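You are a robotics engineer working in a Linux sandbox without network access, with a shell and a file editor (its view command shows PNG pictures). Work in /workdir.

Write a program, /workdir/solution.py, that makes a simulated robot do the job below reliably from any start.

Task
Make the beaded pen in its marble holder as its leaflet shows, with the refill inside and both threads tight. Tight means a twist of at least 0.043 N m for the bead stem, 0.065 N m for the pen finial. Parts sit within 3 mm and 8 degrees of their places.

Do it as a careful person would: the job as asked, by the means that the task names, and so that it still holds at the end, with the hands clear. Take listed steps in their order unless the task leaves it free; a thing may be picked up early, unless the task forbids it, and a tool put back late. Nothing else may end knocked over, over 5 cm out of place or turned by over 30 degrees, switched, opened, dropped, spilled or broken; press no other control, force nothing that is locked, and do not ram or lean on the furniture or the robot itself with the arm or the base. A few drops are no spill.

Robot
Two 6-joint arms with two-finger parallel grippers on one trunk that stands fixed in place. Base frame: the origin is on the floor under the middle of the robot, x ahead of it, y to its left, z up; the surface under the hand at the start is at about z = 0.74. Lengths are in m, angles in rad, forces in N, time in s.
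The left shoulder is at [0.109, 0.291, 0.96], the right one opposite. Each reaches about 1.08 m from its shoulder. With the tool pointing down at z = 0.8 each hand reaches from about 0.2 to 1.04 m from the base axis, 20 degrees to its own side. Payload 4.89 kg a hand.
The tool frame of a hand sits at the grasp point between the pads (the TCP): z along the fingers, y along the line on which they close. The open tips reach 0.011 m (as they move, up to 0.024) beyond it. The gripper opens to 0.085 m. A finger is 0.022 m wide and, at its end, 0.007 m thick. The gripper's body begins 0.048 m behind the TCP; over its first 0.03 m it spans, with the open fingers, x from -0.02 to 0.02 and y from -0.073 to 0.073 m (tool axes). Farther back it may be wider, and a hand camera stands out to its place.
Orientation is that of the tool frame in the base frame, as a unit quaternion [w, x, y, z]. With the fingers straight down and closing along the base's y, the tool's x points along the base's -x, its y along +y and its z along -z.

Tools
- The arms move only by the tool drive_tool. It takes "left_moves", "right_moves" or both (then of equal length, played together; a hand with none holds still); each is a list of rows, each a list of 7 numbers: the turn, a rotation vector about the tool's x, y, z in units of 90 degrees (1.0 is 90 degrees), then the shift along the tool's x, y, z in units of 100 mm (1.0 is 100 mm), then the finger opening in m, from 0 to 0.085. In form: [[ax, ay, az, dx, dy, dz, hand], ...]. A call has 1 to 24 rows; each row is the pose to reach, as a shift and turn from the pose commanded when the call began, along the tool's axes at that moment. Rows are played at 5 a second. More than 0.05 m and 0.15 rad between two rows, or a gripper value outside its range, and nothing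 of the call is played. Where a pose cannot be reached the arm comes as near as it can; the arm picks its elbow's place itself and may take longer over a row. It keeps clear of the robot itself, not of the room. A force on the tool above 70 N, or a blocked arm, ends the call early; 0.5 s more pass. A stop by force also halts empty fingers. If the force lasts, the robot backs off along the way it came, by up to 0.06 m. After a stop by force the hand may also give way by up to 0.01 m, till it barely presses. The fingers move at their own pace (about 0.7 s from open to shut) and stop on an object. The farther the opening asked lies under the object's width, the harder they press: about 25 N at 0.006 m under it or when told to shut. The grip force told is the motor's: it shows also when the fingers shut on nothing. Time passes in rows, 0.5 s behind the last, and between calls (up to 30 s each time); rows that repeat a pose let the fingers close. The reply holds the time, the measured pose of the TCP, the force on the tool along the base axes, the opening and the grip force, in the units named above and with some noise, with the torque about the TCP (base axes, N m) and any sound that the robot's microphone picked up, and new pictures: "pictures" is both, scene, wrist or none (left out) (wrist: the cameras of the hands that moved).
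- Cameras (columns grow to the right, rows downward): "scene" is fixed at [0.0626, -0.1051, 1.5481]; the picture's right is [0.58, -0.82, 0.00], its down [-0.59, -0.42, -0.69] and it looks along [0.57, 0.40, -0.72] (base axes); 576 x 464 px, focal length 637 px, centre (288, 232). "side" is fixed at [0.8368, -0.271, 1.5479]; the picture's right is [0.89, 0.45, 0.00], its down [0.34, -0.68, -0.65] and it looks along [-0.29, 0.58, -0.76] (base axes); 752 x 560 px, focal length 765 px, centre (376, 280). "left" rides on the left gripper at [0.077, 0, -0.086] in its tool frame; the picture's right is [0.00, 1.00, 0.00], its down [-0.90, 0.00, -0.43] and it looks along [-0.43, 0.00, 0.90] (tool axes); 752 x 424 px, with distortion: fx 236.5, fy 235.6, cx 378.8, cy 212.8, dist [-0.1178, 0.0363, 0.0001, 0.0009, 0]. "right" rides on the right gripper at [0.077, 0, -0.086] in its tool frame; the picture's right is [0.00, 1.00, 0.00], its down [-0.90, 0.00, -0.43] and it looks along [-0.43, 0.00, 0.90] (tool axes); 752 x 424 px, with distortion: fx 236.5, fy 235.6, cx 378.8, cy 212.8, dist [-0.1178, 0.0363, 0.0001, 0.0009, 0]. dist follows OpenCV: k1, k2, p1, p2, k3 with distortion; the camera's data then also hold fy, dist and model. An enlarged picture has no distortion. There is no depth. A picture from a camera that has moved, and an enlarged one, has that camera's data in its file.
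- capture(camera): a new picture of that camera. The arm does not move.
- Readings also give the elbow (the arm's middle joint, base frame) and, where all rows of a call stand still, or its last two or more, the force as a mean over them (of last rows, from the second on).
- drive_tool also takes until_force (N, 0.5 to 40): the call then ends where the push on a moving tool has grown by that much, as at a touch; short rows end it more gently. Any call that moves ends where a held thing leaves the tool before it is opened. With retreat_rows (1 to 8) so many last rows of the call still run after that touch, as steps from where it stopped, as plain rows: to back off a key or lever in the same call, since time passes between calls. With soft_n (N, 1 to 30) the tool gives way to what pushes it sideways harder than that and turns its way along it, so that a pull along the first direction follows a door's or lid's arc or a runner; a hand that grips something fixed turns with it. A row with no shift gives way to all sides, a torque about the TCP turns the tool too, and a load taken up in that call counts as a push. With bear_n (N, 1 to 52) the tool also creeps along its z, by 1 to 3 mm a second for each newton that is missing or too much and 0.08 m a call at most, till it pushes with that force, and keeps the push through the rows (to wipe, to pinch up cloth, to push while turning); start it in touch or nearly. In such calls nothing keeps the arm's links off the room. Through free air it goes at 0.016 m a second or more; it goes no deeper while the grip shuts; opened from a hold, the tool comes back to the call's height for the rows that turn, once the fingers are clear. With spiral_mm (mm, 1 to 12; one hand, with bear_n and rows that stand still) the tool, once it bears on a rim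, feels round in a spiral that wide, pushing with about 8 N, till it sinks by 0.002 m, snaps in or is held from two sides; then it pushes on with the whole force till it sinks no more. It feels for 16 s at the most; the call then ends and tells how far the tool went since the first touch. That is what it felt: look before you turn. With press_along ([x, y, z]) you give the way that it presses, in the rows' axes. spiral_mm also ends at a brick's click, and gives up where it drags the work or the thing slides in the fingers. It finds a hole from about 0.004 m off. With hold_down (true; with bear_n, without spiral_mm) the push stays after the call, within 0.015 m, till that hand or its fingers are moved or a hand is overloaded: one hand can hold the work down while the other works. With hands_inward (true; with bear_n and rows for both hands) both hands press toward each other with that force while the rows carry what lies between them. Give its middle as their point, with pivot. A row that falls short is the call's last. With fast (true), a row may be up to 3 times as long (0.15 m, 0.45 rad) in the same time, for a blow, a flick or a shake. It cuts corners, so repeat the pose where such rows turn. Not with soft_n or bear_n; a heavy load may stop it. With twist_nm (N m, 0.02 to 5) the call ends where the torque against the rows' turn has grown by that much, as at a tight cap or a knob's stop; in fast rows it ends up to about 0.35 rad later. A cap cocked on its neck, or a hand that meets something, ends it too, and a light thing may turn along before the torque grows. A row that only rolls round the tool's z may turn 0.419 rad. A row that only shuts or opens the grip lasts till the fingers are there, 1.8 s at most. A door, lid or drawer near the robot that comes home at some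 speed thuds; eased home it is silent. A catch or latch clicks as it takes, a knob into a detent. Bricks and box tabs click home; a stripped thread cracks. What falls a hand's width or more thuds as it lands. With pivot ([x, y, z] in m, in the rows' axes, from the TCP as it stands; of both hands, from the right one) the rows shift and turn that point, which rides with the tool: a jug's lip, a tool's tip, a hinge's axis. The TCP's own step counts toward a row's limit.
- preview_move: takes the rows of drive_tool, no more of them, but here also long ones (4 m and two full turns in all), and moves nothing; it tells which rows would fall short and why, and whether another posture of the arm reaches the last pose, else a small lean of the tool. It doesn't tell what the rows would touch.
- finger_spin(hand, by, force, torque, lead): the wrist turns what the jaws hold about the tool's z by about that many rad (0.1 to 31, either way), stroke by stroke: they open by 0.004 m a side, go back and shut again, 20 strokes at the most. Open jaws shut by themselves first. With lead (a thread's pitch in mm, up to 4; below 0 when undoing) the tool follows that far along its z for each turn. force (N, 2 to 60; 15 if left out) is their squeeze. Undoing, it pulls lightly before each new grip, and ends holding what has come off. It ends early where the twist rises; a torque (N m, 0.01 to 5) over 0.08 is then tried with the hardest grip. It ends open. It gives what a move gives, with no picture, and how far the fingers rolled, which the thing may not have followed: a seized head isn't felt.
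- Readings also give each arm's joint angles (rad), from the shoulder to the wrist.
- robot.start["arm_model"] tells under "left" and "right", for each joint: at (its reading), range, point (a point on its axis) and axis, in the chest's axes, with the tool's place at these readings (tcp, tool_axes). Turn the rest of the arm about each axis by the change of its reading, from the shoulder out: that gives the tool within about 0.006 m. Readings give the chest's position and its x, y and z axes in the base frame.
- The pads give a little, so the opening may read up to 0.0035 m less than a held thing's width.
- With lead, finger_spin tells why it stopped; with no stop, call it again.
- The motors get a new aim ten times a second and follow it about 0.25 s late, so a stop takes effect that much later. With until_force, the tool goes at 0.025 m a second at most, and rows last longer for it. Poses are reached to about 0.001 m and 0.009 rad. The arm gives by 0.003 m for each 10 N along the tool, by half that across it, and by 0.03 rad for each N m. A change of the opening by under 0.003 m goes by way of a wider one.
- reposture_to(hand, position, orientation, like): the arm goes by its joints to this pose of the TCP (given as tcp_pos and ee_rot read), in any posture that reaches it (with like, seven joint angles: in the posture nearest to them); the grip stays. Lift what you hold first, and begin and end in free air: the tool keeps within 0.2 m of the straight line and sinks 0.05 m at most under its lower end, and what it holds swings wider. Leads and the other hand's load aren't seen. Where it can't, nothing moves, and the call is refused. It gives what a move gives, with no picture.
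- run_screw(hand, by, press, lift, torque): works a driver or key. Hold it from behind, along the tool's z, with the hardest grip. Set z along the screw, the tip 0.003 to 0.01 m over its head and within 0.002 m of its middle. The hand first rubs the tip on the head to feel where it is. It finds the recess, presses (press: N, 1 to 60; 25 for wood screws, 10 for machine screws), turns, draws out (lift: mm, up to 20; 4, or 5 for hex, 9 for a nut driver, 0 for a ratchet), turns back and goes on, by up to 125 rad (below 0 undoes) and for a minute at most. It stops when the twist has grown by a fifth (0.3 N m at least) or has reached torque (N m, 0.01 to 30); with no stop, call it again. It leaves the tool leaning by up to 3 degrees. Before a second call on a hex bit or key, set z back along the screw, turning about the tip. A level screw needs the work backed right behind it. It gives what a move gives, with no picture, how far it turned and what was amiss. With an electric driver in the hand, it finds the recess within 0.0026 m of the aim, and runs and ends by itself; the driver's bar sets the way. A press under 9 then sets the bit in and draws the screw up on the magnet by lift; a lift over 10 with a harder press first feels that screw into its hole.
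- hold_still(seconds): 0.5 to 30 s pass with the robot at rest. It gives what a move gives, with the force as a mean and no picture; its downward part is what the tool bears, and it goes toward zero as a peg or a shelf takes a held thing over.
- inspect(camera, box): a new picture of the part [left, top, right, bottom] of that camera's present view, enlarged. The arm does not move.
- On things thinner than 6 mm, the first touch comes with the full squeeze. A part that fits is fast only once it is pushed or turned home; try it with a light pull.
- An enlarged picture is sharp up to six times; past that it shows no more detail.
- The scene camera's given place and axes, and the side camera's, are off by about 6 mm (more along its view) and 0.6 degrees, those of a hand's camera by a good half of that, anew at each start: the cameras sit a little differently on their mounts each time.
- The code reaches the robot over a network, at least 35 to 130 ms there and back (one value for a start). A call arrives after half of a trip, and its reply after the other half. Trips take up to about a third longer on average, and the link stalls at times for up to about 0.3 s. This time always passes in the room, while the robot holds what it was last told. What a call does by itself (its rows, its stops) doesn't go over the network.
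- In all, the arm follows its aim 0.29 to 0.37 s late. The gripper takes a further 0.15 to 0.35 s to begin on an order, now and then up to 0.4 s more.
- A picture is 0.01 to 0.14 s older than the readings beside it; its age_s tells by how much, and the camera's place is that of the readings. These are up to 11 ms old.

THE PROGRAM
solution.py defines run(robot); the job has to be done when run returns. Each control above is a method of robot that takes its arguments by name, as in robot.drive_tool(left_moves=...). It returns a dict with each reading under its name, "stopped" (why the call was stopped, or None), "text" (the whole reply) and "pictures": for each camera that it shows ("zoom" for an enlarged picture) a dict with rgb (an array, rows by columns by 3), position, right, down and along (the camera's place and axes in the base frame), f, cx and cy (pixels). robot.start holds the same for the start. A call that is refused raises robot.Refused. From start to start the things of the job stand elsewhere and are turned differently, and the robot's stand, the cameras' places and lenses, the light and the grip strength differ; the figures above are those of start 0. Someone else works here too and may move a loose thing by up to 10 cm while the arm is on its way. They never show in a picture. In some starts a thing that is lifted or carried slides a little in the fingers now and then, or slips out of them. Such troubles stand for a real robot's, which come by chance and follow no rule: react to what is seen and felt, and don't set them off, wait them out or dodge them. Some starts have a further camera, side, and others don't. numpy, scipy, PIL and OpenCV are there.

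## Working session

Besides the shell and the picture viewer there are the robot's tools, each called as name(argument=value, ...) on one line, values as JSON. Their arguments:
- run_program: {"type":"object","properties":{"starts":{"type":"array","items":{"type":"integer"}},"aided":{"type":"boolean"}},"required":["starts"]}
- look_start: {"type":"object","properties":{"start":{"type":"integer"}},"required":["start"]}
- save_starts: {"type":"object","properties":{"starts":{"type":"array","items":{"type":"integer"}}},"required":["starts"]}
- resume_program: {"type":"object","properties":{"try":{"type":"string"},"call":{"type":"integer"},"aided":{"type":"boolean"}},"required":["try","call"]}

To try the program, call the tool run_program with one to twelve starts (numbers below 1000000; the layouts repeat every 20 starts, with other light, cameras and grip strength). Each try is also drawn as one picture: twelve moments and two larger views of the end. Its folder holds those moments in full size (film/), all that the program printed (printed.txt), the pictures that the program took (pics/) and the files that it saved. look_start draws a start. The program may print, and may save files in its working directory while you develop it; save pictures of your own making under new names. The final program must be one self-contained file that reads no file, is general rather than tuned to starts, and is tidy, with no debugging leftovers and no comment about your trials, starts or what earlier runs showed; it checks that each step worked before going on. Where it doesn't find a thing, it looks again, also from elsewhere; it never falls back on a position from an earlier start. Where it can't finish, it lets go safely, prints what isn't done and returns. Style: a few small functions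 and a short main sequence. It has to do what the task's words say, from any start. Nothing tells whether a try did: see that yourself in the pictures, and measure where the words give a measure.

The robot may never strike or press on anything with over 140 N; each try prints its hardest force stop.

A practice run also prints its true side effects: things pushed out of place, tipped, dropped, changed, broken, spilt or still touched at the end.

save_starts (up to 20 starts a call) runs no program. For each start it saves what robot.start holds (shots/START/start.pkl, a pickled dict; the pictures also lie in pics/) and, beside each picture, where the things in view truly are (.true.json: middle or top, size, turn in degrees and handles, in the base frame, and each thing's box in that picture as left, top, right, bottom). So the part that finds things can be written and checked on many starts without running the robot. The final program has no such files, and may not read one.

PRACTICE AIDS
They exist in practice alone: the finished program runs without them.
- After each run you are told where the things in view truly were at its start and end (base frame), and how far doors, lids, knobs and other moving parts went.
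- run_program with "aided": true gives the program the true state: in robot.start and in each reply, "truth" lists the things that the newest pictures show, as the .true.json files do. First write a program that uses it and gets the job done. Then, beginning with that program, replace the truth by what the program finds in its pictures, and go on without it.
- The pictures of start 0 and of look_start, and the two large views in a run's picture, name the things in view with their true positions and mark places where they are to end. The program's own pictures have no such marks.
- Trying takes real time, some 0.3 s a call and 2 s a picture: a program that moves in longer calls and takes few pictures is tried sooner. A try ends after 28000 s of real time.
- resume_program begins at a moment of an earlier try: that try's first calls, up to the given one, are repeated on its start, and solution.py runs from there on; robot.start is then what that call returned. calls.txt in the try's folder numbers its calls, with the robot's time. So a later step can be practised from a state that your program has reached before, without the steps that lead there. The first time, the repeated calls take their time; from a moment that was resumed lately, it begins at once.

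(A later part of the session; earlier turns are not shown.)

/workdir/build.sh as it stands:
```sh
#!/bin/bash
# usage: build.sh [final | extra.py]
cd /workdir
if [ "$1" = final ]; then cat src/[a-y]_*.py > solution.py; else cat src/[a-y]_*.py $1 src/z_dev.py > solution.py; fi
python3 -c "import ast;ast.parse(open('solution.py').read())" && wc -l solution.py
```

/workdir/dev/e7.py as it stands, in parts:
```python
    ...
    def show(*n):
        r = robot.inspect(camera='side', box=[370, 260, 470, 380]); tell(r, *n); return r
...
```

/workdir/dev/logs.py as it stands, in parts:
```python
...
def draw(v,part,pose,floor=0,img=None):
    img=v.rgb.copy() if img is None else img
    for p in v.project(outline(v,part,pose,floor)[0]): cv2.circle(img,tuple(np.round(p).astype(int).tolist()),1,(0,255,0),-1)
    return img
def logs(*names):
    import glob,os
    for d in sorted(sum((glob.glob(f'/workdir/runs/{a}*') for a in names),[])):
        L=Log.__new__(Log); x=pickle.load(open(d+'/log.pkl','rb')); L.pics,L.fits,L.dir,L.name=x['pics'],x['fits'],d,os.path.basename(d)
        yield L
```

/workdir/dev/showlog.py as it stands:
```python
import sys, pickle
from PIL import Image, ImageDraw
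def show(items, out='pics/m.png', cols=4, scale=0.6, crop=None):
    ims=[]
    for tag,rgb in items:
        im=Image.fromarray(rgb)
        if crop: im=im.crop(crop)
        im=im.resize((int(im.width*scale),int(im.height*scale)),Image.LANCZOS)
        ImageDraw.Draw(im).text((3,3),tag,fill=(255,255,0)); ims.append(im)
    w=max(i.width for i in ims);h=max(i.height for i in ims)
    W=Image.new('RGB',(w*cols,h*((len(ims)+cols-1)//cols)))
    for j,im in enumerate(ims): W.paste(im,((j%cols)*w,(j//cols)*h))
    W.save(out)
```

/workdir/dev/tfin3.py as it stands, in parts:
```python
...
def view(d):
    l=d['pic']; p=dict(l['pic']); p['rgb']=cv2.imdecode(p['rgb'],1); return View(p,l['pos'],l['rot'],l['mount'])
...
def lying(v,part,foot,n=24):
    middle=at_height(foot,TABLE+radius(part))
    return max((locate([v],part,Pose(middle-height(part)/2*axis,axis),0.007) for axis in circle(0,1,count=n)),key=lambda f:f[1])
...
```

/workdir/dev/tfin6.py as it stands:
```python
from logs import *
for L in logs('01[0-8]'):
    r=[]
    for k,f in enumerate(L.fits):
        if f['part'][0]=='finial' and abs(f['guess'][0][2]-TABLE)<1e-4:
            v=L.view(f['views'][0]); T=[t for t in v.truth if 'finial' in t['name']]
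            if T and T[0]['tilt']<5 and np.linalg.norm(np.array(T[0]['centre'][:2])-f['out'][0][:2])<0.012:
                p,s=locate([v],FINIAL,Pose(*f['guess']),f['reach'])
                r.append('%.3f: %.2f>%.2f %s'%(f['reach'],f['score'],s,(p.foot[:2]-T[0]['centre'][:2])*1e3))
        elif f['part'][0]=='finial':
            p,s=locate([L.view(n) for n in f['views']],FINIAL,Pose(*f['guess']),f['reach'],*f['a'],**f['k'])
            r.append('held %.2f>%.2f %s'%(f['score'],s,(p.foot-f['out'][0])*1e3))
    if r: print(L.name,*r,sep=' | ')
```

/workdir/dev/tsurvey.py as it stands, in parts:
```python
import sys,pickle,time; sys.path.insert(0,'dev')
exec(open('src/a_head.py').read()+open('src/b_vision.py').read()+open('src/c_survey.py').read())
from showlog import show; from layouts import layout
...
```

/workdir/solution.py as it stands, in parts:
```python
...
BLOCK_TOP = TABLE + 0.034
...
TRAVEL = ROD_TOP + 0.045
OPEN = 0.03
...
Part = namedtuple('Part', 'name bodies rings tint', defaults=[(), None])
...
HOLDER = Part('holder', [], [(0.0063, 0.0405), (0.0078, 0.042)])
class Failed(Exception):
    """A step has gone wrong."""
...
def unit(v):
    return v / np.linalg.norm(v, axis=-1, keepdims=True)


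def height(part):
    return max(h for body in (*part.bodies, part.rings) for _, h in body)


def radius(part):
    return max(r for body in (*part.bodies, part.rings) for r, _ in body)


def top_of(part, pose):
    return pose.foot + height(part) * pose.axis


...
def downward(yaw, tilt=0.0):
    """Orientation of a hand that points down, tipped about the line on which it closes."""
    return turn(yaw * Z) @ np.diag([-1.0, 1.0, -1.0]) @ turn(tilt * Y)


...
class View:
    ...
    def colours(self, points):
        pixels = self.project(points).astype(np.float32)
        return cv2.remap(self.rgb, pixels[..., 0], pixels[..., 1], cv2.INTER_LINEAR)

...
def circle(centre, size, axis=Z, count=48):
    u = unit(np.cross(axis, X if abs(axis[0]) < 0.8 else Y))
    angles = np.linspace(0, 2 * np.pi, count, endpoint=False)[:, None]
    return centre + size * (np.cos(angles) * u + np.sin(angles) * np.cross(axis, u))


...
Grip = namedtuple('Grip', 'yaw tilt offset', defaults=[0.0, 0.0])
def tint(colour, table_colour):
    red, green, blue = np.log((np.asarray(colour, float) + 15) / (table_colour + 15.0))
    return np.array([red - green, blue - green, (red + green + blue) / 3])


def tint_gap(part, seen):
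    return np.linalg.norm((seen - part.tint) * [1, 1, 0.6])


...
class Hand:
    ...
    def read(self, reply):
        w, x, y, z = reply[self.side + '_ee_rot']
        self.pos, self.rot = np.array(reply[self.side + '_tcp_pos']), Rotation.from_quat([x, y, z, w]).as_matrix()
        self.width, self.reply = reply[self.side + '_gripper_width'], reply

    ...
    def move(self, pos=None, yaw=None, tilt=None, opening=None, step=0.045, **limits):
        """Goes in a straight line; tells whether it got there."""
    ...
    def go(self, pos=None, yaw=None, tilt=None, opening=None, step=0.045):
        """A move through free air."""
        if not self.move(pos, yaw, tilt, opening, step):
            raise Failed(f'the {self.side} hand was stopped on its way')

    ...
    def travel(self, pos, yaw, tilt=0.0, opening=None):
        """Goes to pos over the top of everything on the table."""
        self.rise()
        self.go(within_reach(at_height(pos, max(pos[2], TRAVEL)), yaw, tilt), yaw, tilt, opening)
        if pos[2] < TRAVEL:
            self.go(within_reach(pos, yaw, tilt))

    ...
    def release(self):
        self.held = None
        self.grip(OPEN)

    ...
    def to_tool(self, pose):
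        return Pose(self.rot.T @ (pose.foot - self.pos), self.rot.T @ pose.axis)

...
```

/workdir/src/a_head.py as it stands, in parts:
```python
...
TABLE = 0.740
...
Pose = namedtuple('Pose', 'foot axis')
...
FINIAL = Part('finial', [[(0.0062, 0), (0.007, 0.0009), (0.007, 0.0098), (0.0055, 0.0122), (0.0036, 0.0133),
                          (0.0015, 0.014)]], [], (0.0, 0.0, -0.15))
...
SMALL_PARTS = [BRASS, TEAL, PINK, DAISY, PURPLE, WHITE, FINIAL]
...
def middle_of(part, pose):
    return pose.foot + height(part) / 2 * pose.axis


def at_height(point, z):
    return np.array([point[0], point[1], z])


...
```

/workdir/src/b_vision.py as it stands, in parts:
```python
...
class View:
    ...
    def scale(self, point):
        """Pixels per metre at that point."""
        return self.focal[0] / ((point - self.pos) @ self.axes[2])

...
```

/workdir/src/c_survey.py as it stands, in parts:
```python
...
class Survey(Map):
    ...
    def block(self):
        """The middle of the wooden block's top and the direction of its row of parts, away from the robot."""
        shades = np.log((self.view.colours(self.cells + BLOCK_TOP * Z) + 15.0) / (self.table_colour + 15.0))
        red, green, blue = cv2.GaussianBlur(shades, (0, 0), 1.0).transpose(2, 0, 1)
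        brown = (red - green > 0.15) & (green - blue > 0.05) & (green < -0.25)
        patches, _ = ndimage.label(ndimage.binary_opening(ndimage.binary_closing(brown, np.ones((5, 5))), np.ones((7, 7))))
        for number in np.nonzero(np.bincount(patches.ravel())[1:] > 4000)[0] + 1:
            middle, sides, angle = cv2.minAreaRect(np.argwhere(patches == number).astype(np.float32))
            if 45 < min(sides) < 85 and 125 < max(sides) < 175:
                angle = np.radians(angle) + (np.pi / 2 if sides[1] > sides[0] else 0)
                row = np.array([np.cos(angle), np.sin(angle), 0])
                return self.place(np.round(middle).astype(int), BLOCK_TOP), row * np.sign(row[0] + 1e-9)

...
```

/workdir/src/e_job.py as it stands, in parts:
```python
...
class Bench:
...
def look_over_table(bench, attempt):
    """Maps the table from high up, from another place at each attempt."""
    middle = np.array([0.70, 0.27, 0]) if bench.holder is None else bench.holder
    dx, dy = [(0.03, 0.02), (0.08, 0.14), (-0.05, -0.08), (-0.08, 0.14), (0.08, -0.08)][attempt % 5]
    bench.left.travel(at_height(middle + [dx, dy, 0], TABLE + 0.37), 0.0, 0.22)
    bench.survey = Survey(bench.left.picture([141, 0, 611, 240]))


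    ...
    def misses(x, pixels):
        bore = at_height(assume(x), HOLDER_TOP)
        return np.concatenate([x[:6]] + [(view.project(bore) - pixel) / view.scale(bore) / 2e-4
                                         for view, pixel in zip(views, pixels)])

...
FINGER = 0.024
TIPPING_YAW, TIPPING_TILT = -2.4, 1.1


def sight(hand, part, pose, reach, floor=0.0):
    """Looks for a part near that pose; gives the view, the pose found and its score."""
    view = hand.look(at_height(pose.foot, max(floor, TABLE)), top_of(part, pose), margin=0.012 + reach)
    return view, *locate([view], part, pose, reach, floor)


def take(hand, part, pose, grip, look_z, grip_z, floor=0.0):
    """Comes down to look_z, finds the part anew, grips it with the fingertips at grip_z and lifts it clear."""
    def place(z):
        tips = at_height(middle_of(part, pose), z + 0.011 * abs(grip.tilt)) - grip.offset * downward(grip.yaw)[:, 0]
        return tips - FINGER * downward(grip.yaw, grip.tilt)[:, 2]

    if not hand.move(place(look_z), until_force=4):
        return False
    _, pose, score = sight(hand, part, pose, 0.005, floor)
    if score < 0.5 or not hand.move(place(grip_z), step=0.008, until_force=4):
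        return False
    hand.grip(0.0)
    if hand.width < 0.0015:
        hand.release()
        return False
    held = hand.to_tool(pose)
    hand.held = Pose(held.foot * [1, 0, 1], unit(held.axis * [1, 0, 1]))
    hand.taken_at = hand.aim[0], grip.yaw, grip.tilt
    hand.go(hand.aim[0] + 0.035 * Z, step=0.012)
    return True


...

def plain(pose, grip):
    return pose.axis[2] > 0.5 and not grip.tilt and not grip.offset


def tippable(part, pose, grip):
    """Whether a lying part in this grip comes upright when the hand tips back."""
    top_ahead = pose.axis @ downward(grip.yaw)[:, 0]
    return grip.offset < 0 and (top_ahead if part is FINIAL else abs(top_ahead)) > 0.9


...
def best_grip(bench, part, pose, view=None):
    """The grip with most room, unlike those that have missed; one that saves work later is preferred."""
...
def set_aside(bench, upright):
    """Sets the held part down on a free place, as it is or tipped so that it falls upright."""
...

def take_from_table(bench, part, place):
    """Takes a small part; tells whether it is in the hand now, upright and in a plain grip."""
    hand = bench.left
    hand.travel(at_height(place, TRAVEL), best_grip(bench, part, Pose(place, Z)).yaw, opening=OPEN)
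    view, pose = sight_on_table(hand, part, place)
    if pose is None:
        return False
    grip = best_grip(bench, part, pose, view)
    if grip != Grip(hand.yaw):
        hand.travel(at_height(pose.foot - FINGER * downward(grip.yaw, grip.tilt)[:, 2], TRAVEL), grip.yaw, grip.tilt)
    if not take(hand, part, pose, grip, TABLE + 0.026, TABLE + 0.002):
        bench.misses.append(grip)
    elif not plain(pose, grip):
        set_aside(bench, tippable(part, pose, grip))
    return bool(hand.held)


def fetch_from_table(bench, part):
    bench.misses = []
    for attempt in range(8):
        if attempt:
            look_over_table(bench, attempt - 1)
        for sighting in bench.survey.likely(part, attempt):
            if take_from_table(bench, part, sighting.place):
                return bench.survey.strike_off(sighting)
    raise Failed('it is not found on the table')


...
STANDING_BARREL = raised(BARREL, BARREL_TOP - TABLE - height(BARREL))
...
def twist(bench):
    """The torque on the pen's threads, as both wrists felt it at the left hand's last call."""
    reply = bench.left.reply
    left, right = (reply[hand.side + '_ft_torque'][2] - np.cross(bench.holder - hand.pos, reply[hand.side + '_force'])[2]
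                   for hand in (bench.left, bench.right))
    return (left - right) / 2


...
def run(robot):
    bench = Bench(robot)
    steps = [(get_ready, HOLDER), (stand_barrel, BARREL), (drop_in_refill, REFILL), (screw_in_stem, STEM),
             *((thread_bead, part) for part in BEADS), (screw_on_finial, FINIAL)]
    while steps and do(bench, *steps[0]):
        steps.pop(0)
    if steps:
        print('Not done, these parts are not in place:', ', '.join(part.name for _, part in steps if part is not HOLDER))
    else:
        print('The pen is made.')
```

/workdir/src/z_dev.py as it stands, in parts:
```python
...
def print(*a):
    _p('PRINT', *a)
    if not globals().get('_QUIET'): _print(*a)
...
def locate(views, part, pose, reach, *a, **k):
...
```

```bash
cd /workdir; sed -i "s/logs('01\[0-8\]')/logs('01[3-8]')/" dev/tfin6.py; python3 dev/tfin6.py 2>&1 | cut -c1-200
```

```text
013_start0 | 0.014: 0.52>0.66 [-0.48  0.05] | 0.014: 0.74>0.69 [-0.2  0.2] | 0.005: 0.84>0.93 [-0.27  0.46] | held 0.68>0.82 [ 0.47 -0.26  0.  ]
015_start1 | 0.014: 0.64>0.64 [1.07 1.9 ] | 0.005: 0.61>0.74 [-0.01 -0.59] | held 0.75>0.87 [ 0.43 -0.17 -0.01] | 0.007: 0.67>0.00 [-10.98 -11.13]
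015_start3 | 0.014: 0.82>0.80 [ 0.41 -0.09] | 0.005: 0.67>0.72 [-0.05  0.56] | held 0.74>0.73 [ 0.25 -0.23  0.  ] | 0.007: 0.57>0.00 [-8.66 -8.17]
015_start4 | 0.014: 0.64>0.62 [-0.4   0.62] | 0.005: 0.85>0.93 [0.28 0.13] | held 0.75>0.82 [ 0.17 -0.52 -0.  ] | 0.007: 0.62>0.00 [-10.12  -7.18]
016_start10 | 0.014: 0.79>0.73 [0.57 0.63] | 0.014: 0.69>0.60 [ 0.57 -0.03] | 0.005: 0.77>0.84 [ 0.87 -0.25] | held 0.67>0.71 [ 0.29 -0.22 -0.  ]
016_start11 | 0.014: 0.66>0.64 [-0.05  3.65] | 0.005: 0.77>0.86 [-0.02  0.11] | held 0.86>0.78 [ 0.18 -0.22  0.  ]
016_start2 | 0.014: 0.65>0.59 [-0.5   0.21] | 0.005: 0.87>0.80 [ 0.11 -0.17] | held 0.84>0.80 [ 0.2  -0.25  0.  ]
016_start5 | 0.014: 0.71>0.61 [0.47 0.24] | 0.005: 0.76>0.87 [0.46 0.75] | held 0.69>0.80 [ 0.53 -0.45  0.  ]
016_start6 | 0.014: 0.77>0.66 [0.74 0.85] | 0.005: 0.72>0.87 [-0.09 -0.11] | held 0.76>0.78 [ 0.24 -0.25  0.01]
016_start7 | 0.014: 0.66>0.68 [1.23 2.65] | 0.005: 0.68>0.59 [1.15 1.95] | held 0.77>0.74 [ 0.1  -0.29  0.01]
016_start8 | 0.014: 0.76>0.72 [0.27 0.17] | 0.005: 0.88>0.90 [0.46 0.24] | held 0.72>0.66 [ 0.26 -0.27 -0.  ]
016_start9 | 0.014: 0.72>0.63 [-0.22  0.48] | 0.005: 0.84>0.93 [ 0.38 -0.04] | held 0.84>0.88 [ 0.23 -0.19 -0.01]
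017_start12 | 0.014: 0.66>0.65 [0.63 2.69] | 0.005: 0.63>0.78 [0.63 0.05] | held 0.86>0.84 [ 0.23 -0.22  0.  ] | held 0.87>0.83 [ 0.22 -0.25 -0.  ] | held 0.86>0.83 [ 0.2  -0.21 -0.  ] | held 0.86>0.8
017_start13 | 0.014: 0.69>0.67 [-1.3   0.73] | 0.005: 0.89>0.94 [-0.26  0.12] | held 0.86>0.87 [ 0.26 -0.25 -0.  ]
017_start15 | 0.014: 0.65>0.66 [0.88 2.15] | 0.005: 0.70>0.81 [-0.9   0.22] | held 0.82>0.78 [ 0.29 -0.25  0.  ]
017_start17 | 0.014: 0.77>0.68 [-0.31 -0.27] | 0.005: 0.79>0.90 [ 0.22 -0.41] | held 0.71>0.79 [ 0.24 -0.19  0.  ]
017_start18 | 0.014: 0.60>0.65 [-0.32  0.58] | 0.005: 0.82>0.92 [-0.06  0.61] | held 0.69>0.74 [ 0.21 -0.18  0.  ]
017_start19 | 0.014: 0.62>0.62 [0.49 2.83] | 0.005: 0.70>0.89 [ 0.29 -0.15] | held 0.70>0.83 [ 0.46 -0.59  0.  ]
017_start20 | 0.014: 0.57>0.57 [2.85 3.53] | 0.005: 0.86>0.93 [-0.37  0.55] | held 0.85>0.81 [ 0.32 -0.3  -0.  ]
017_start23 | 0.014: 0.64>0.59 [-0.76  0.96] | 0.005: 0.78>0.88 [0.59 0.11] | held 0.78>0.72 [0.22 0.05 0.01]
```

```bash
cd /workdir; cat > dev/tfin7.py <<'E'
from logs import *
from tfin3 import lying
items=[]
for L in logs('015_start1','015_start3','016_start7','016_start2','017_start12','017_start15'):
    for k,f in enumerate(L.fits):
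        if f['part'][0]=='finial' and abs(f['guess'][0][2]-TABLE)<1e-4 and f['reach']==0.005:
            v=L.view(f['views'][0]); T=[t for t in v.truth if 'finial' in t['name']]
            p,s=locate([v],FINIAL,Pose(*f['guess']),f['reach'])
            p2,s2=locate([v],FINIAL,Pose(at_height(T[0]['centre'],TABLE),Z),0.001)
            q,ls=lying(v,FINIAL,p.foot)
            print(L.name,k,'%.2f %.2f ly %.2f'%(s,s2,ls),(p.foot[:2]-T[0]['centre'][:2])*1e3,(p2.foot[:2]-T[0]['centre'][:2])*1e3, v.scale(p.foot))
            items.append((L.name,draw(v,FINIAL,p)))
show(items,cols=3,scale=0.8)
E
python3 dev/tfin7.py
```

```text
015_start1 57 0.74 0.74 ly 0.63 [-0.01 -0.59] [-0.01 -0.59] 8898.199502711936
015_start3 55 0.72 0.69 ly 0.75 [-0.05  0.56] [-0.11  0.47] 8742.047475312625
016_start2 58 0.80 0.80 ly 0.81 [ 0.11 -0.17] [ 0.11 -0.17] 8806.783412971026
016_start7 55 0.59 0.58 ly 0.60 [1.15 1.95] [0.25 0.72] 8688.91549503149
017_start12 55 0.78 0.78 ly 0.70 [0.63 0.05] [0.63 0.05] 8555.866526605392
017_start15 57 0.81 0.81 ly 0.67 [-0.9   0.22] [-0.9   0.21] 8666.76606584808
```

View /workdir/pics/m.png

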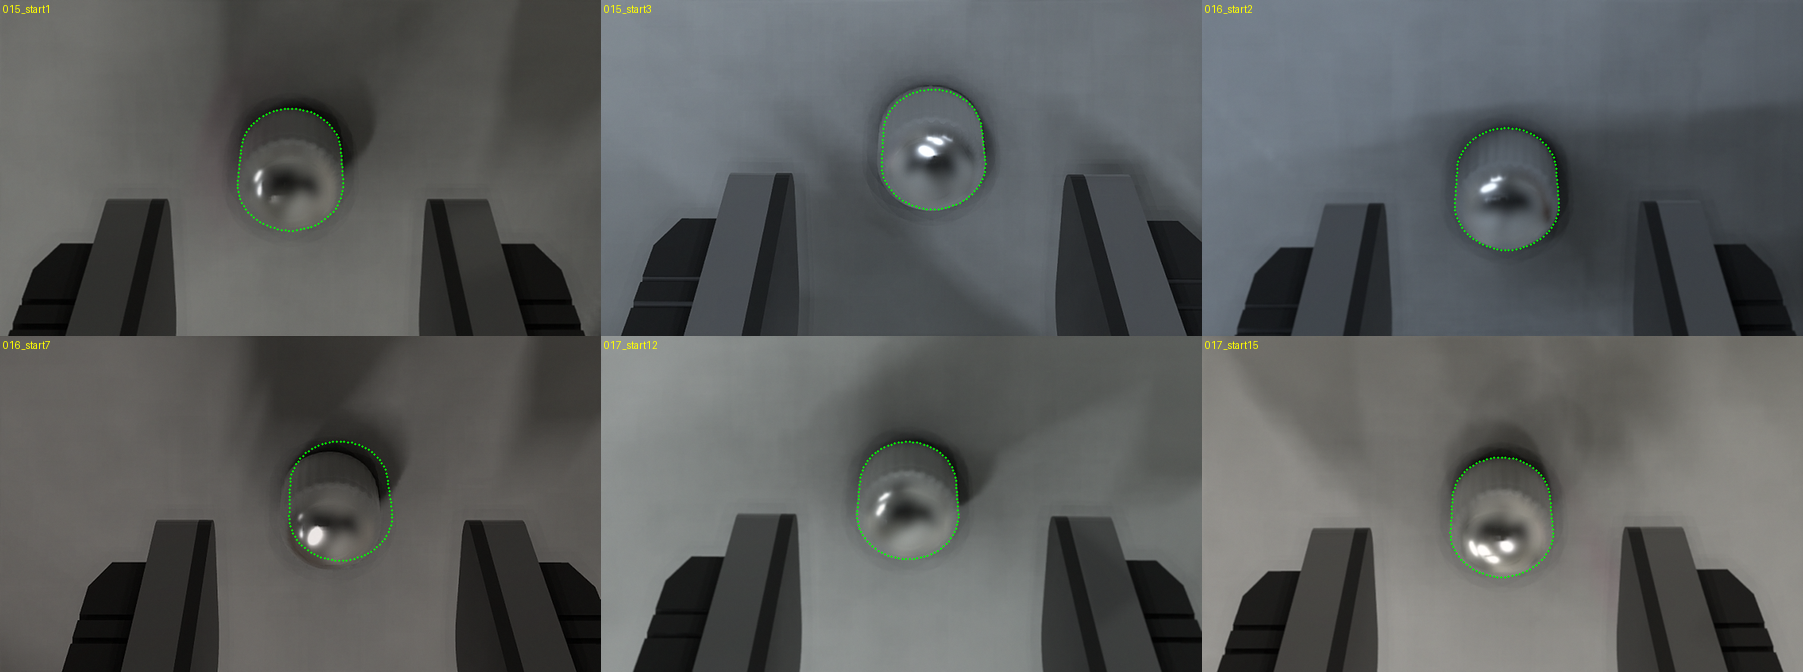

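```bash
cd /workdir; cat > dev/tfin8.py <<'E'
from logs import *
from tfin3 import lying
import sys
M={'plain':FINIAL,'ring':FINIAL._replace(rings=[(0.0069,0.0098)])}
R={k:{'low':[],'hov':[],'held':[]} for k in M}
for L in logs('01[3-9]','020'):
    for k,f in enumerate(L.fits):
        if f['part'][0]!='finial': continue
        table=abs(f['guess'][0][2]-TABLE)<1e-4
        if table and f['reach']==0.007: continue
        v=L.view(f['views'][0]); T=[t for t in v.truth if 'finial' in t['name']]
        if not(T and T[0]['tilt']<5 and np.linalg.norm(np.array(T[0]['centre'][:2])-f['out'][0][:2])<0.012): continue
        for n,m in M.items():
            p,s=locate([v],m,Pose(*f['guess']),f['reach'],*f['a'],**f['k'])
            e=(p.foot[:2]-T[0]['centre'][:2])*1e3
            R[n]['held' if not table else 'low' if f['reach']<0.01 else 'hov'].append([s,*(e@v.hand_rot[:2,:2]),*((f['out'][0][:2]-T[0]['centre'][:2])*1e3@v.hand_rot[:2,:2])])
for n in M:
    for w,a in R[n].items():
        a=np.array(a); print(n,w,len(a),'score min %.2f mean %.2f'%(a[:,0].min(),a[:,0].mean()),'err mean',a[:,1:].mean(0),'sd',a[:,1:].std(0),'max',np.abs(a[:,1:]).max(0))
E
python3 dev/tfin8.py
```

```text
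plain low 48 score min 0.59 mean 0.88 err mean [-0.21  0.06 -0.68  0.04] sd [0.41 0.43 0.35 0.39] max [1.39 1.78 1.49 0.96]
plain hov 50 score min 0.56 mean 0.67 err mean [0.46 0.76 0.01 0.79] sd [0.86 0.93 0.93 0.96] max [2.86 3.52 3.25 3.51]
plain held 31 score min 0.66 mean 0.79 err mean [ 0.02  0.04 -0.39  0.05] sd [0.64 0.31 0.67 0.32] max [2.31 0.58 1.97 0.64]
ring low 48 score min 0.52 mean 0.79 err mean [-0.28  0.05 -0.68  0.04] sd [0.41 0.42 0.35 0.39] max [1.13 1.69 1.49 0.96]
ring hov 50 score min 0.56 mean 0.65 err mean [0.75 0.58 0.01 0.79] sd [0.68 0.9  0.93 0.96] max [2.35 3.54 3.25 3.51]
ring held 31 score min 0.64 mean 0.73 err mean [-0.05  0.06 -0.39  0.05] sd [0.68 0.29 0.67 0.32] max [2.34 0.58 1.97 0.64]
```

```bash
cd /workdir; cat > dev/tlow.py <<'E'
from logs import *
from tfin3 import lying
P={p.name:p for p in SMALL_PARTS}; n=0; allsc={}
for L in logs('01[5-9]','020'):
    for k,f in enumerate(L.fits):
        if f['part'][0] in P and f['reach']==0.005 and f['guess'][0][2]<TABLE+0.011:
            part=P[f['part'][0]]
            T=[t for t in L.pics[f['views'][0]]['truth'] if part.name.split()[0] in t['name'] and np.linalg.norm(np.array(t['centre'][:2])-f['out'][0][:2])<0.014 and 0.74<t['centre'][2]<0.76]
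            if not T or part is FINIAL: continue
            v=L.view(f['views'][0]); g=Pose(*f['guess'])
            p,s=locate([v],part,Pose(at_height(middle_of(part,g),TABLE),Z),0.006)
            up=T[0]['tilt']<10 or T[0]['tilt']>170
            if up: allsc.setdefault(part.name,[]).append(s)
            if s<0.8 or not up:
                q,ls=lying(v,part,p.foot)
                print(L.name,k,part.name,T[0]['tilt'],'%.2f ly %.2f %+.2f'%(s,ls,ls-s),'' if up else 'was %.2f dot %.2f'%(f['score'],abs(q.axis@f['out'][1])),flush=True)
for k,a in allsc.items(): print(k,len(a),np.percentile(a,[0,10,50,100]))
E
timeout 560 python3 dev/tlow.py
```

```text
015_start1 37 daisy bead 0 0.79 ly 0.62 -0.17 
015_start3 25 teal bead 0 0.76 ly 0.60 -0.15 
015_start3 30 pink bead 0 0.77 ly 0.60 -0.18 
015_start3 35 daisy bead 0 0.76 ly 0.69 -0.07 
015_start3 40 purple bead 0 0.75 ly 0.55 -0.20 
015_start3 45 white bead 0 0.70 ly 0.55 -0.15 
015_start4 45 white bead 0 0.77 ly 0.57 -0.20 
016_start10 25 teal bead 0 0.79 ly 0.59 -0.20 
016_start10 30 pink bead 0 0.76 ly 0.56 -0.20 
016_start10 35 daisy bead 0 0.80 ly 0.63 -0.16 
016_start10 40 purple bead 0 0.79 ly 0.57 -0.22 
016_start10 45 white bead 0 0.73 ly 0.60 -0.13 
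016_start10 50 brass bead 0 0.79 ly 0.66 -0.13 
016_start11 39 daisy bead 0 0.79 ly 0.66 -0.14 
016_start6 45 white bead 0 0.78 ly 0.62 -0.16 
016_start6 47 white bead 0 0.77 ly 0.61 -0.16 
016_start7 35 daisy bead 0 0.79 ly 0.68 -0.11 
016_start8 35 daisy bead 0 0.74 ly 0.63 -0.10 
016_start9 37 daisy bead 0 0.78 ly 0.65 -0.13 
016_start9 47 white bead 0 0.80 ly 0.59 -0.21 
017_start12 25 teal bead 0 0.79 ly 0.59 -0.20 
017_start12 35 daisy bead 0 0.78 ly 0.66 -0.12 
017_start13 37 daisy bead 0 0.77 ly 0.68 -0.09 
017_start14 20 brass bead 0 0.70 ly 0.59 -0.11 
017_start14 25 teal bead 0 0.72 ly 0.58 -0.14 
017_start14 30 pink bead 0 0.69 ly 0.60 -0.09 
017_start14 35 daisy bead 0 0.68 ly 0.66 -0.02 
017_start14 40 purple bead 0 0.73 ly 0.64 -0.10 
017_start14 45 white bead 0 0.64 ly 0.51 -0.13 
017_start15 37 daisy bead 0 0.78 ly 0.68 -0.10 
017_start16 20 brass bead 0 0.76 ly 0.64 -0.12 
017_start16 25 teal bead 0 0.74 ly 0.62 -0.11 
017_start16 30 pink bead 0 0.72 ly 0.59 -0.13 
017_start16 35 daisy bead 0 0.69 ly 0.62 -0.07 
017_start16 40 purple bead 0 0.69 ly 0.60 -0.09 
017_start16 45 white bead 0 0.64 ly 0.57 -0.07 
017_start17 35 daisy bead 0 0.75 ly 0.66 -0.09 
017_start19 20 brass bead 0 0.78 ly 0.64 -0.14 
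017_start20 35 daisy bead 0 0.77 ly 0.72 -0.05 
017_start20 45 white bead 0 0.80 ly 0.58 -0.22 
017_start21 25 teal bead 0 0.75 ly 0.61 -0.14 
017_start21 30 pink bead 0 0.72 ly 0.59 -0.13 
017_start21 35 daisy bead 0 0.73 ly 0.62 -0.11 
017_start21 42 purple bead 0 0.73 ly 0.61 -0.12 
017_start21 47 white bead 0 0.65 ly 0.58 -0.07 
017_start22 27 teal bead 0 0.76 ly 0.60 -0.16 
017_start22 32 pink bead 0 0.70 ly 0.60 -0.10 
017_start22 37 daisy bead 0 0.72 ly 0.63 -0.09 
017_start22 42 purple bead 0 0.72 ly 0.60 -0.12 
017_start22 50 white bead 0 0.69 ly 0.62 -0.07 
017_start23 45 white bead 0 0.77 ly 0.59 -0.18 
019_start13 62 white bead 0 0.74 ly 0.63 -0.11 
019_start14 55 daisy bead 0 0.79 ly 0.70 -0.10 
019_start14 78 brass bead 0 0.70 ly 0.54 -0.16 
019_start16 51 daisy bead 0 0.78 ly 0.66 -0.12 
019_start16 89 white bead 0 0.73 ly 0.58 -0.14 
019_start2 52 daisy bead 0 0.79 ly 0.64 -0.15 
019_start2 55 daisy bead 0 0.80 ly 0.67 -0.13 
019_start2 80 brass bead 0 0.77 ly 0.62 -0.15 
019_start5 52 daisy bead 0 0.80 ly 0.69 -0.10 
019_start5 55 daisy bead 0 0.80 ly 0.69 -0.10 
019_start5 68 white bead 0 0.79 ly 0.62 -0.17 
019_start9 54 teal bead 0 0.66 ly 0.52 -0.14 
019_start9 75 daisy bead 0 0.80 ly 0.66 -0.13 
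019_start9 88 white bead 0 0.78 ly 0.64 -0.14 
020_start1 51 daisy bead 0 0.75 ly 0.67 -0.08 
020_start1 54 daisy bead 90 0.48 ly 0.86 +0.38 was 0.86 dot 1.00
020_start1 56 daisy bead 90 0.55 ly 0.78 +0.23 was 0.78 dot 1.00
020_start10 54 daisy bead 0 0.78 ly 0.69 -0.09 
020_start10 57 daisy bead 90 0.53 ly 0.80 +0.27 was 0.81 dot 1.00
020_start18 29 brass bead 90 0.64 ly 0.83 +0.19 was 0.83 dot 1.00
020_start18 59 purple bead 90 0.46 ly 0.89 +0.42 was 0.89 dot 1.00
020_start18 61 purple bead 90 0.55 ly 0.77 +0.22 was 0.78 dot 1.00
020_start18 68 white bead 0 0.75 ly 0.63 -0.13 
```

```bash
cd /workdir; python3 - <<'E'
s=open('src/e_job.py').read()
a=s.index('def take(hand, part, pose, grip, look_z'); b=s.index('def plain(pose, grip):')
s=s[:a]+'''def lower_to(hand, part, pose, grip, z, step=0.045):
    """Brings the open fingertips to height z at the part; tells whether nothing was in the way."""
    tips = at_height(middle_of(part, pose), z + 0.011 * abs(grip.tilt)) - grip.offset * downward(grip.yaw)[:, 0]
    return hand.move(tips - FINGER * downward(grip.yaw, grip.tilt)[:, 2], step=step, until_force=4)


def take(hand, part, pose, grip, z):
    """Grips the part with the fingertips at height z and lifts it clear; tells whether it has it."""
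    if not lower_to(hand, part, pose, grip, z, 0.008):
        return False
    hand.grip(0.0)
    if hand.width < 0.0015:
        hand.release()
        return False
    held = hand.to_tool(pose)
    hand.held = Pose(held.foot * [1, 0, 1], unit(held.axis * [1, 0, 1]))
    hand.taken_at = hand.aim[0], grip.yaw, grip.tilt
    hand.go(hand.aim[0] + 0.035 * Z, step=0.012)
    return True


def take_from_block(hand, part, middle, row):
    slot, foot, grip_z = BLOCK_SLOTS[part.name]
    pose = Pose(at_height(middle + slot * row, TABLE + foot), Z)
    grip = Grip(np.arctan2(row[1], row[0]) - np.copysign(0.4, row[1]))
    hand.travel(at_height(pose.foot, TABLE + 0.168), grip.yaw, opening=OPEN)
    _, pose, score = sight(hand, part, pose, 0.014, BLOCK_TOP)
    if score < 0.5 or not lower_to(hand, part, pose, grip, TABLE + grip_z):
        return False
    _, pose, score = sight(hand, part, pose, 0.005, BLOCK_TOP)
    return score > 0.5 and take(hand, part, pose, grip, TABLE + grip_z)


def fetch_from_block(bench, part):
    for attempt in range(6):
        if attempt:
            look_over_table(bench, attempt - 1)
        block = bench.survey.block()
        if block and take_from_block(bench.left, part, *block):
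            return
    raise Failed('it is not found in the block')


def colour_of(view, part, pose):
    """The colour of a small part's upper side."""
    if pose.axis[2] > 0.5:
        points = circle(top_of(part, pose) - 0.1 * height(part) * pose.axis, 0.68 * radius(part), pose.axis)
    else:
        points = circle(middle_of(part, pose) + 0.6 * radius(part) * Z, 0.65 * radius(part))
    return np.median(view.colours(points[None])[0], 0)


def has_colour(view, part, pose):
    """Whether what is on the table at that pose has this part's colour rather than another's."""
    table_colour = np.median(view.colours(circle(at_height(pose.foot, TABLE), 0.02)[None])[0], 0)
    seen = tint(colour_of(view, part, pose), table_colour)
    return min(SMALL_PARTS, key=lambda other: tint_gap(other, seen)) is part and tint_gap(part, seen) < 0.45


def sight_on_table(hand, part, place, reach):
    """Looks for a small part near that place, standing or lying; gives the view, the pose found and its score."""
    view, pose, score = sight(hand, part, Pose(at_height(place, TABLE), Z), reach)
    if score < 0.8:
        middle = at_height(pose.foot, TABLE + radius(part))
        lying, lying_score = max((locate([view], part, Pose(middle - height(part) / 2 * axis, axis), 0.006)
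                                  for axis in circle(0, 1, count=24)), key=lambda found: found[1])
        if lying_score > max(score + 0.07, 0.65):
            return view, lying, lying_score
    return view, pose, score


'''+s[b:]
a=s.index('def take_from_table('); b=s.index('def fetch_from_table(')
s=s[:a]+'''def come_close(bench, part, pose, view):
    """Brings the open fingers just over a small part; gives their grip and the pose seen from there, or None."""
    hand = bench.left
    for _ in range(2):
        grip, expected = best_grip(bench, part, pose, view), pose
        if grip != Grip(hand.yaw):
            above = at_height(pose.foot - FINGER * downward(grip.yaw, grip.tilt)[:, 2], TRAVEL)
            hand.travel(above, grip.yaw, grip.tilt)
        if not lower_to(hand, part, pose, grip, TABLE + 0.026):
            return grip, None
        _, pose, score = sight_on_table(hand, part, middle_of(part, pose), 0.006)
        if score < 0.5 or abs(pose.axis @ expected.axis) > 0.9:
            break
    return grip, pose if score > 0.5 else None


def take_from_table(bench, part, place):
    """Takes a small part; tells whether it is in the hand now, upright and in a plain grip."""
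    hand = bench.left
    hand.travel(at_height(place, TRAVEL), best_grip(bench, part, Pose(place, Z)).yaw, opening=OPEN)
    view, pose, score = sight_on_table(hand, part, place, 0.014)
    if score < 0.5 or not has_colour(view, part, pose):
        return False
    grip, pose = come_close(bench, part, pose, view)
    if pose is None or not take(hand, part, pose, grip, TABLE + 0.002):
        bench.misses.append(grip)
    elif not plain(pose, grip):
        set_aside(bench, tippable(part, pose, grip))
    return bool(hand.held)


'''+s[b:]
s=s.replace('''TIPPING_YAW, TIPPING_TILT = -2.4, 1.1
''','''TIPPING_YAW, TIPPING_TILT = -2.4, 1.1
# For each long part: its hole's place along the block, and the heights of its foot and of the grip.
BLOCK_SLOTS = {'stem': (-0.045, 0.027, 0.096), 'refill': (0.0, 0.010, 0.049), 'barrel': (0.045, 0.004, 0.062)}
''')
open('src/e_job.py','w').write(s)
E
./build.sh; awk 'length>120' solution.py | head -20; python3 -m pyflakes solution.py 2>&1 | head
```

```text
1129 solution.py
                    total += cv2.warpAffine(contrast, np.float32([[1, 0, way * nx], [0, 1, way * ny]]), image.shape[1::-1])
        patches, _ = ndimage.label(ndimage.binary_opening(ndimage.binary_closing(brown, np.ones((5, 5))), np.ones((7, 7))))
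    return Part(part.name, [[(r, h + by) for r, h in body] for body in part.bodies], [(r, h + by) for r, h in part.rings])
    inside = np.stack([circle(top_of(STANDING_BARREL, barrel) - 0.01 * Z, size) for size in (0.001, 0.002, 0.003, 0.004)])
    left, right = (reply[hand.side + '_ft_torque'][2] - np.cross(bench.holder - hand.pos, reply[hand.side + '_force'])[2]
        print('Not done, these parts are not in place:', ', '.join(part.name for _, part in steps if part is not HOLDER))
            if r['stopped'] and 'as was asked' not in r['stopped']: _p('STOP', r['stopped'], '|', r['text'][-300:].replace('\n', ' ; '))
                _p('   #%d' % self.n, name[:5], side[0], len(kw.get(side + '_moves', [])), np.array(r[side + '_tcp_pos']) * 1000, 'F', r[side + '_force'], 'Tz', r['left_ft_torque'][2], r['right_ft_torque'][2], 'w', r[side + '_gripper_width'], 'g', r[side + '_grasp_force'], (r['stopped'] or '')[:60], *extra)
    _LOG.append(dict(pic=p, pos=self.pos, rot=self.rot, mount=self.mount.copy(), truth=v.truth, call=self.robot.n, by=_sys._getframe(2).f_code.co_name, width=self.width))
    _FITS.append(dict(views=[v.n for v in views], part=tuple(part), guess=tuple(pose), reach=reach, a=a, k=k, out=tuple(out), score=score, by=_sys._getframe(1).f_code.co_name))
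            _p('LYING score %.2f' % s, 'middle', middle_of(part, o) * 1000, 'heading %.2f' % np.arctan2(o.axis[1], o.axis[0]))
    T = sorted((t for t in views[-1].truth if key in t['name']), key=lambda t: np.linalg.norm(t['centre'][:2] - out.foot[:2]))
    _p('FIT', len(_FITS) - 1, 'pic', [v.n for v in views], part.name, 'score %.2f' % score, 'moved', (out.foot - pose.foot) * 1000, 'foot', out.foot * 1000, 'top', (out.foot + height(part) * out.axis) * 1000, 'lean %.1f' % np.degrees(np.arccos(min(1, abs(out.axis[2])))),
        _p('<' + name, *[x.name for x in a if isinstance(x, Part)], '->', np.round(r, 4).tolist() if isinstance(r, (float, np.ndarray)) else r if isinstance(r, (bool, np.bool_)) else np.round(r, 3).tolist() if isinstance(r, Grip) else '')
for _n in ('take', 'lower_into', 'twist', 'tighten', 'look_over_table', 'do', 'best_grip', 'set_aside', 'let_go', *globals().get('_MORE', ())):
python3.13: No module named pyflakes
```

```bash
cd /workdir; python3 - <<'E'
import re
def sub(f,a,b):
    s=open(f).read(); assert a in s,a; open(f,'w').write(s.replace(a,b))
sub('src/e_job.py','        if grip != Grip(hand.yaw):\n            above','        if grip != Grip(hand.yaw, hand.tilt):\n            above')
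sub('src/c_survey.py','''                    total += cv2.warpAffine(contrast, np.float32([[1, 0, way * nx], [0, 1, way * ny]]), image.shape[1::-1])
''','''                    shift = np.float32([[1, 0, way * nx], [0, 1, way * ny]])
                    total += cv2.warpAffine(contrast, shift, image.shape[1::-1])
''')
sub('src/c_survey.py','''        brown = (red - green > 0.15) & (green - blue > 0.05) & (green < -0.25)
        patches, _ = ndimage.label(ndimage.binary_opening(ndimage.binary_closing(brown, np.ones((5, 5))), np.ones((7, 7))))
''','''        brown = ndimage.binary_closing((red - green > 0.15) & (green - blue > 0.05) & (green < -0.25), np.ones((5, 5)))
        patches, _ = ndimage.label(ndimage.binary_opening(brown, np.ones((7, 7))))
''')
sub('src/e_job.py','''    return Part(part.name, [[(r, h + by) for r, h in body] for body in part.bodies], [(r, h + by) for r, h in part.rings])
''','''    *bodies, rings = ([(r, h + by) for r, h in body] for body in (*part.bodies, part.rings))
    return Part(part.name, bodies, rings)
''')
sub('src/e_job.py','''    inside = np.stack([circle(top_of(STANDING_BARREL, barrel) - 0.01 * Z, size) for size in (0.001, 0.002, 0.003, 0.004)])
''','''    end = top_of(STANDING_BARREL, barrel) - 0.01 * Z
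    inside = np.stack([circle(end, size) for size in (0.001, 0.002, 0.003, 0.004)])
''')
sub('src/e_job.py','''    reply = bench.left.reply
    left, right = (reply[hand.side + '_ft_torque'][2] - np.cross(bench.holder - hand.pos, reply[hand.side + '_force'])[2]
                   for hand in (bench.left, bench.right))
    return (left - right) / 2
''','''    felt = bench.left.reply
    left, right = (felt[hand.side + '_ft_torque'] - np.cross(bench.holder - hand.pos, felt[hand.side + '_force'])
                   for hand in (bench.left, bench.right))
    return (left - right)[2] / 2
''')
sub('src/e_job.py','''    if steps:
        print('Not done, these parts are not in place:', ', '.join(part.name for _, part in steps if part is not HOLDER))
    else:
        print('The pen is made.')''','''    missing = [part.name for _, part in steps if part is not HOLDER]
    print(f'Not done, these parts are not in place: {", ".join(missing)}.' if missing else 'The pen is made.')''')
E
./build.sh final; awk 'length>120' solution.py; ls start0 start0/pics; ls shots | head -3; ls shots/0 shots/0/pics; python3 -c "
import json,glob
f=sorted(glob.glob('shots/0/pics/*scene*.true.json'))[0]
print(open(f).read()[:3000])"
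```

```text
1051 solution.py
start0:
pics

start0/pics:
000_left.json
000_left.png
000_right.json
000_right.png
000_scene.json
000_scene.png
000_side.json
000_side.png
0
1
10
shots/0:
pics
start.pkl

shots/0/pics:
000_left.json
000_left.png
000_left.true.json
000_right.json
000_right.png
000_right.true.json
000_scene.json
000_scene.png
000_scene.true.json
000_side.json
000_side.png
000_side.true.json
{"time_s": 0.0, "things": [{"name": "pen barrel", "centre": [0.691, 0.394, 0.783], "size": [0.012, 0.012, 0.078], "yaw": -74.0, "tilt": 0, "foot_top_z": [0.744, 0.822], "box": [259, 180, 267, 206]}, {"name": "ink refill", "centre": [0.648, 0.382, 0.777], "size": [0.006, 0.006, 0.055], "yaw": -74.0, "tilt": 0, "foot_top_z": [0.75, 0.805], "box": [252, 206, 257, 222]}, {"name": "brass spacer bead", "centre": [0.622, 0.105, 0.744], "size": [0.012, 0.012, 0.008], "yaw": 107.0, "tilt": 0, "foot_top_z": [0.74, 0.748], "box": [382, 311, 391, 320]}, {"name": "teal clay bead", "centre": [0.721, 0.248, 0.745], "size": [0.014, 0.014, 0.01], "yaw": 135.0, "tilt": 0, "foot_top_z": [0.74, 0.75], "box": [338, 234, 347, 243]}, {"name": "pink clay bead", "centre": [0.599, 0.034, 0.746], "size": [0.016, 0.016, 0.012], "yaw": 158.0, "tilt": 0, "foot_top_z": [0.74, 0.752], "box": [415, 342, 427, 354]}, {"name": "daisy clay bead", "centre": [0.718, 0.092, 0.748], "size": [0.018, 0.018, 0.016], "yaw": 82.0, "tilt": 0, "foot_top_z": [0.74, 0.756], "box": [416, 272, 430, 286]}, {"name": "purple clay bead", "centre": [0.668, 0.126, 0.746], "size": [0.016, 0.016, 0.012], "yaw": 6.0, "tilt": 0, "foot_top_z": [0.74, 0.752], "box": [384, 284, 395, 296]}, {"name": "white clay bead", "centre": [0.479, 0.246, 0.745], "size": [0.014, 0.014, 0.01], "yaw": 58.0, "tilt": 0, "foot_top_z": [0.74, 0.75], "box":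 [254, 329, 264, 340]}, {"name": "brass spacer bead", "centre": [0.456, 0.16, 0.744], "size": [0.012, 0.012, 0.008], "yaw": 58.0, "tilt": 0, "foot_top_z": [0.74, 0.748], "box": [292, 369, 301, 380]}, {"name": "bead stem", "centre": [0.605, 0.369, 0.818], "size": [0.013, 0.013, 0.103], "yaw": -74.0, "tilt": 0, "foot_top_z": [0.767, 0.87], "box": [241, 196, 249, 240]}, {"name": "pen finial", "centre": [0.541, 0.265, 0.747], "size": [0.014, 0.014, 0.014], "yaw": -136.0, "tilt": 0, "foot_top_z": [0.74, 0.754], "box": [268, 296, 277, 307]}, {"name": "earring box", "centre": [0.525, -0.058, 0.749], "size": [0.05, 0.05, 0.018], "yaw": -86.0, "tilt": 0, "foot_top_z": [0.74, 0.758], "box": [433, 392, 482, 443]}, {"name": "pink mailer left inner wall", "centre": [0.543, -0.143, 0.741], "handles": [[0.543, -0.122, 0.741]], "moves": "turns", "axis": [1.0, 0.0, 0.0], "pivot": [0.543, -0.172, 0.741], "now": -0.0, "shut_open": [90.0, 0.0], "box": [487, 407, 555, 464]}, {"name": "pendant box", "centre": [0.635, -0.058, 0.749], "size": [0.048, 0.075, 0.018], "yaw": -86.0, "tilt": 0, "foot_top_z": [0.74, 0.758], "box": [465, 332, 515, 390]}, {"name": "pink mailer left wall top", "centre": [0.543, -0.174, 0.741], "moves": "turns", "axis": [1.0, 0.0, 0.0], "pivot": [0.543, -0.176, 0.741], "now": -0.0, "shut_open": [90.0, 0.0], "box": [538, 428, 558, 464]}, {"name": "pen parts block", "centre": [0.648, 0.382, 0.757], "size": [0.056, 0.144, 0.034], "yaw": -74.0, "tilt": 0, "foot_top_z": [0.74, 0.774], "box": [223, 189, 284, 267]}]}
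```

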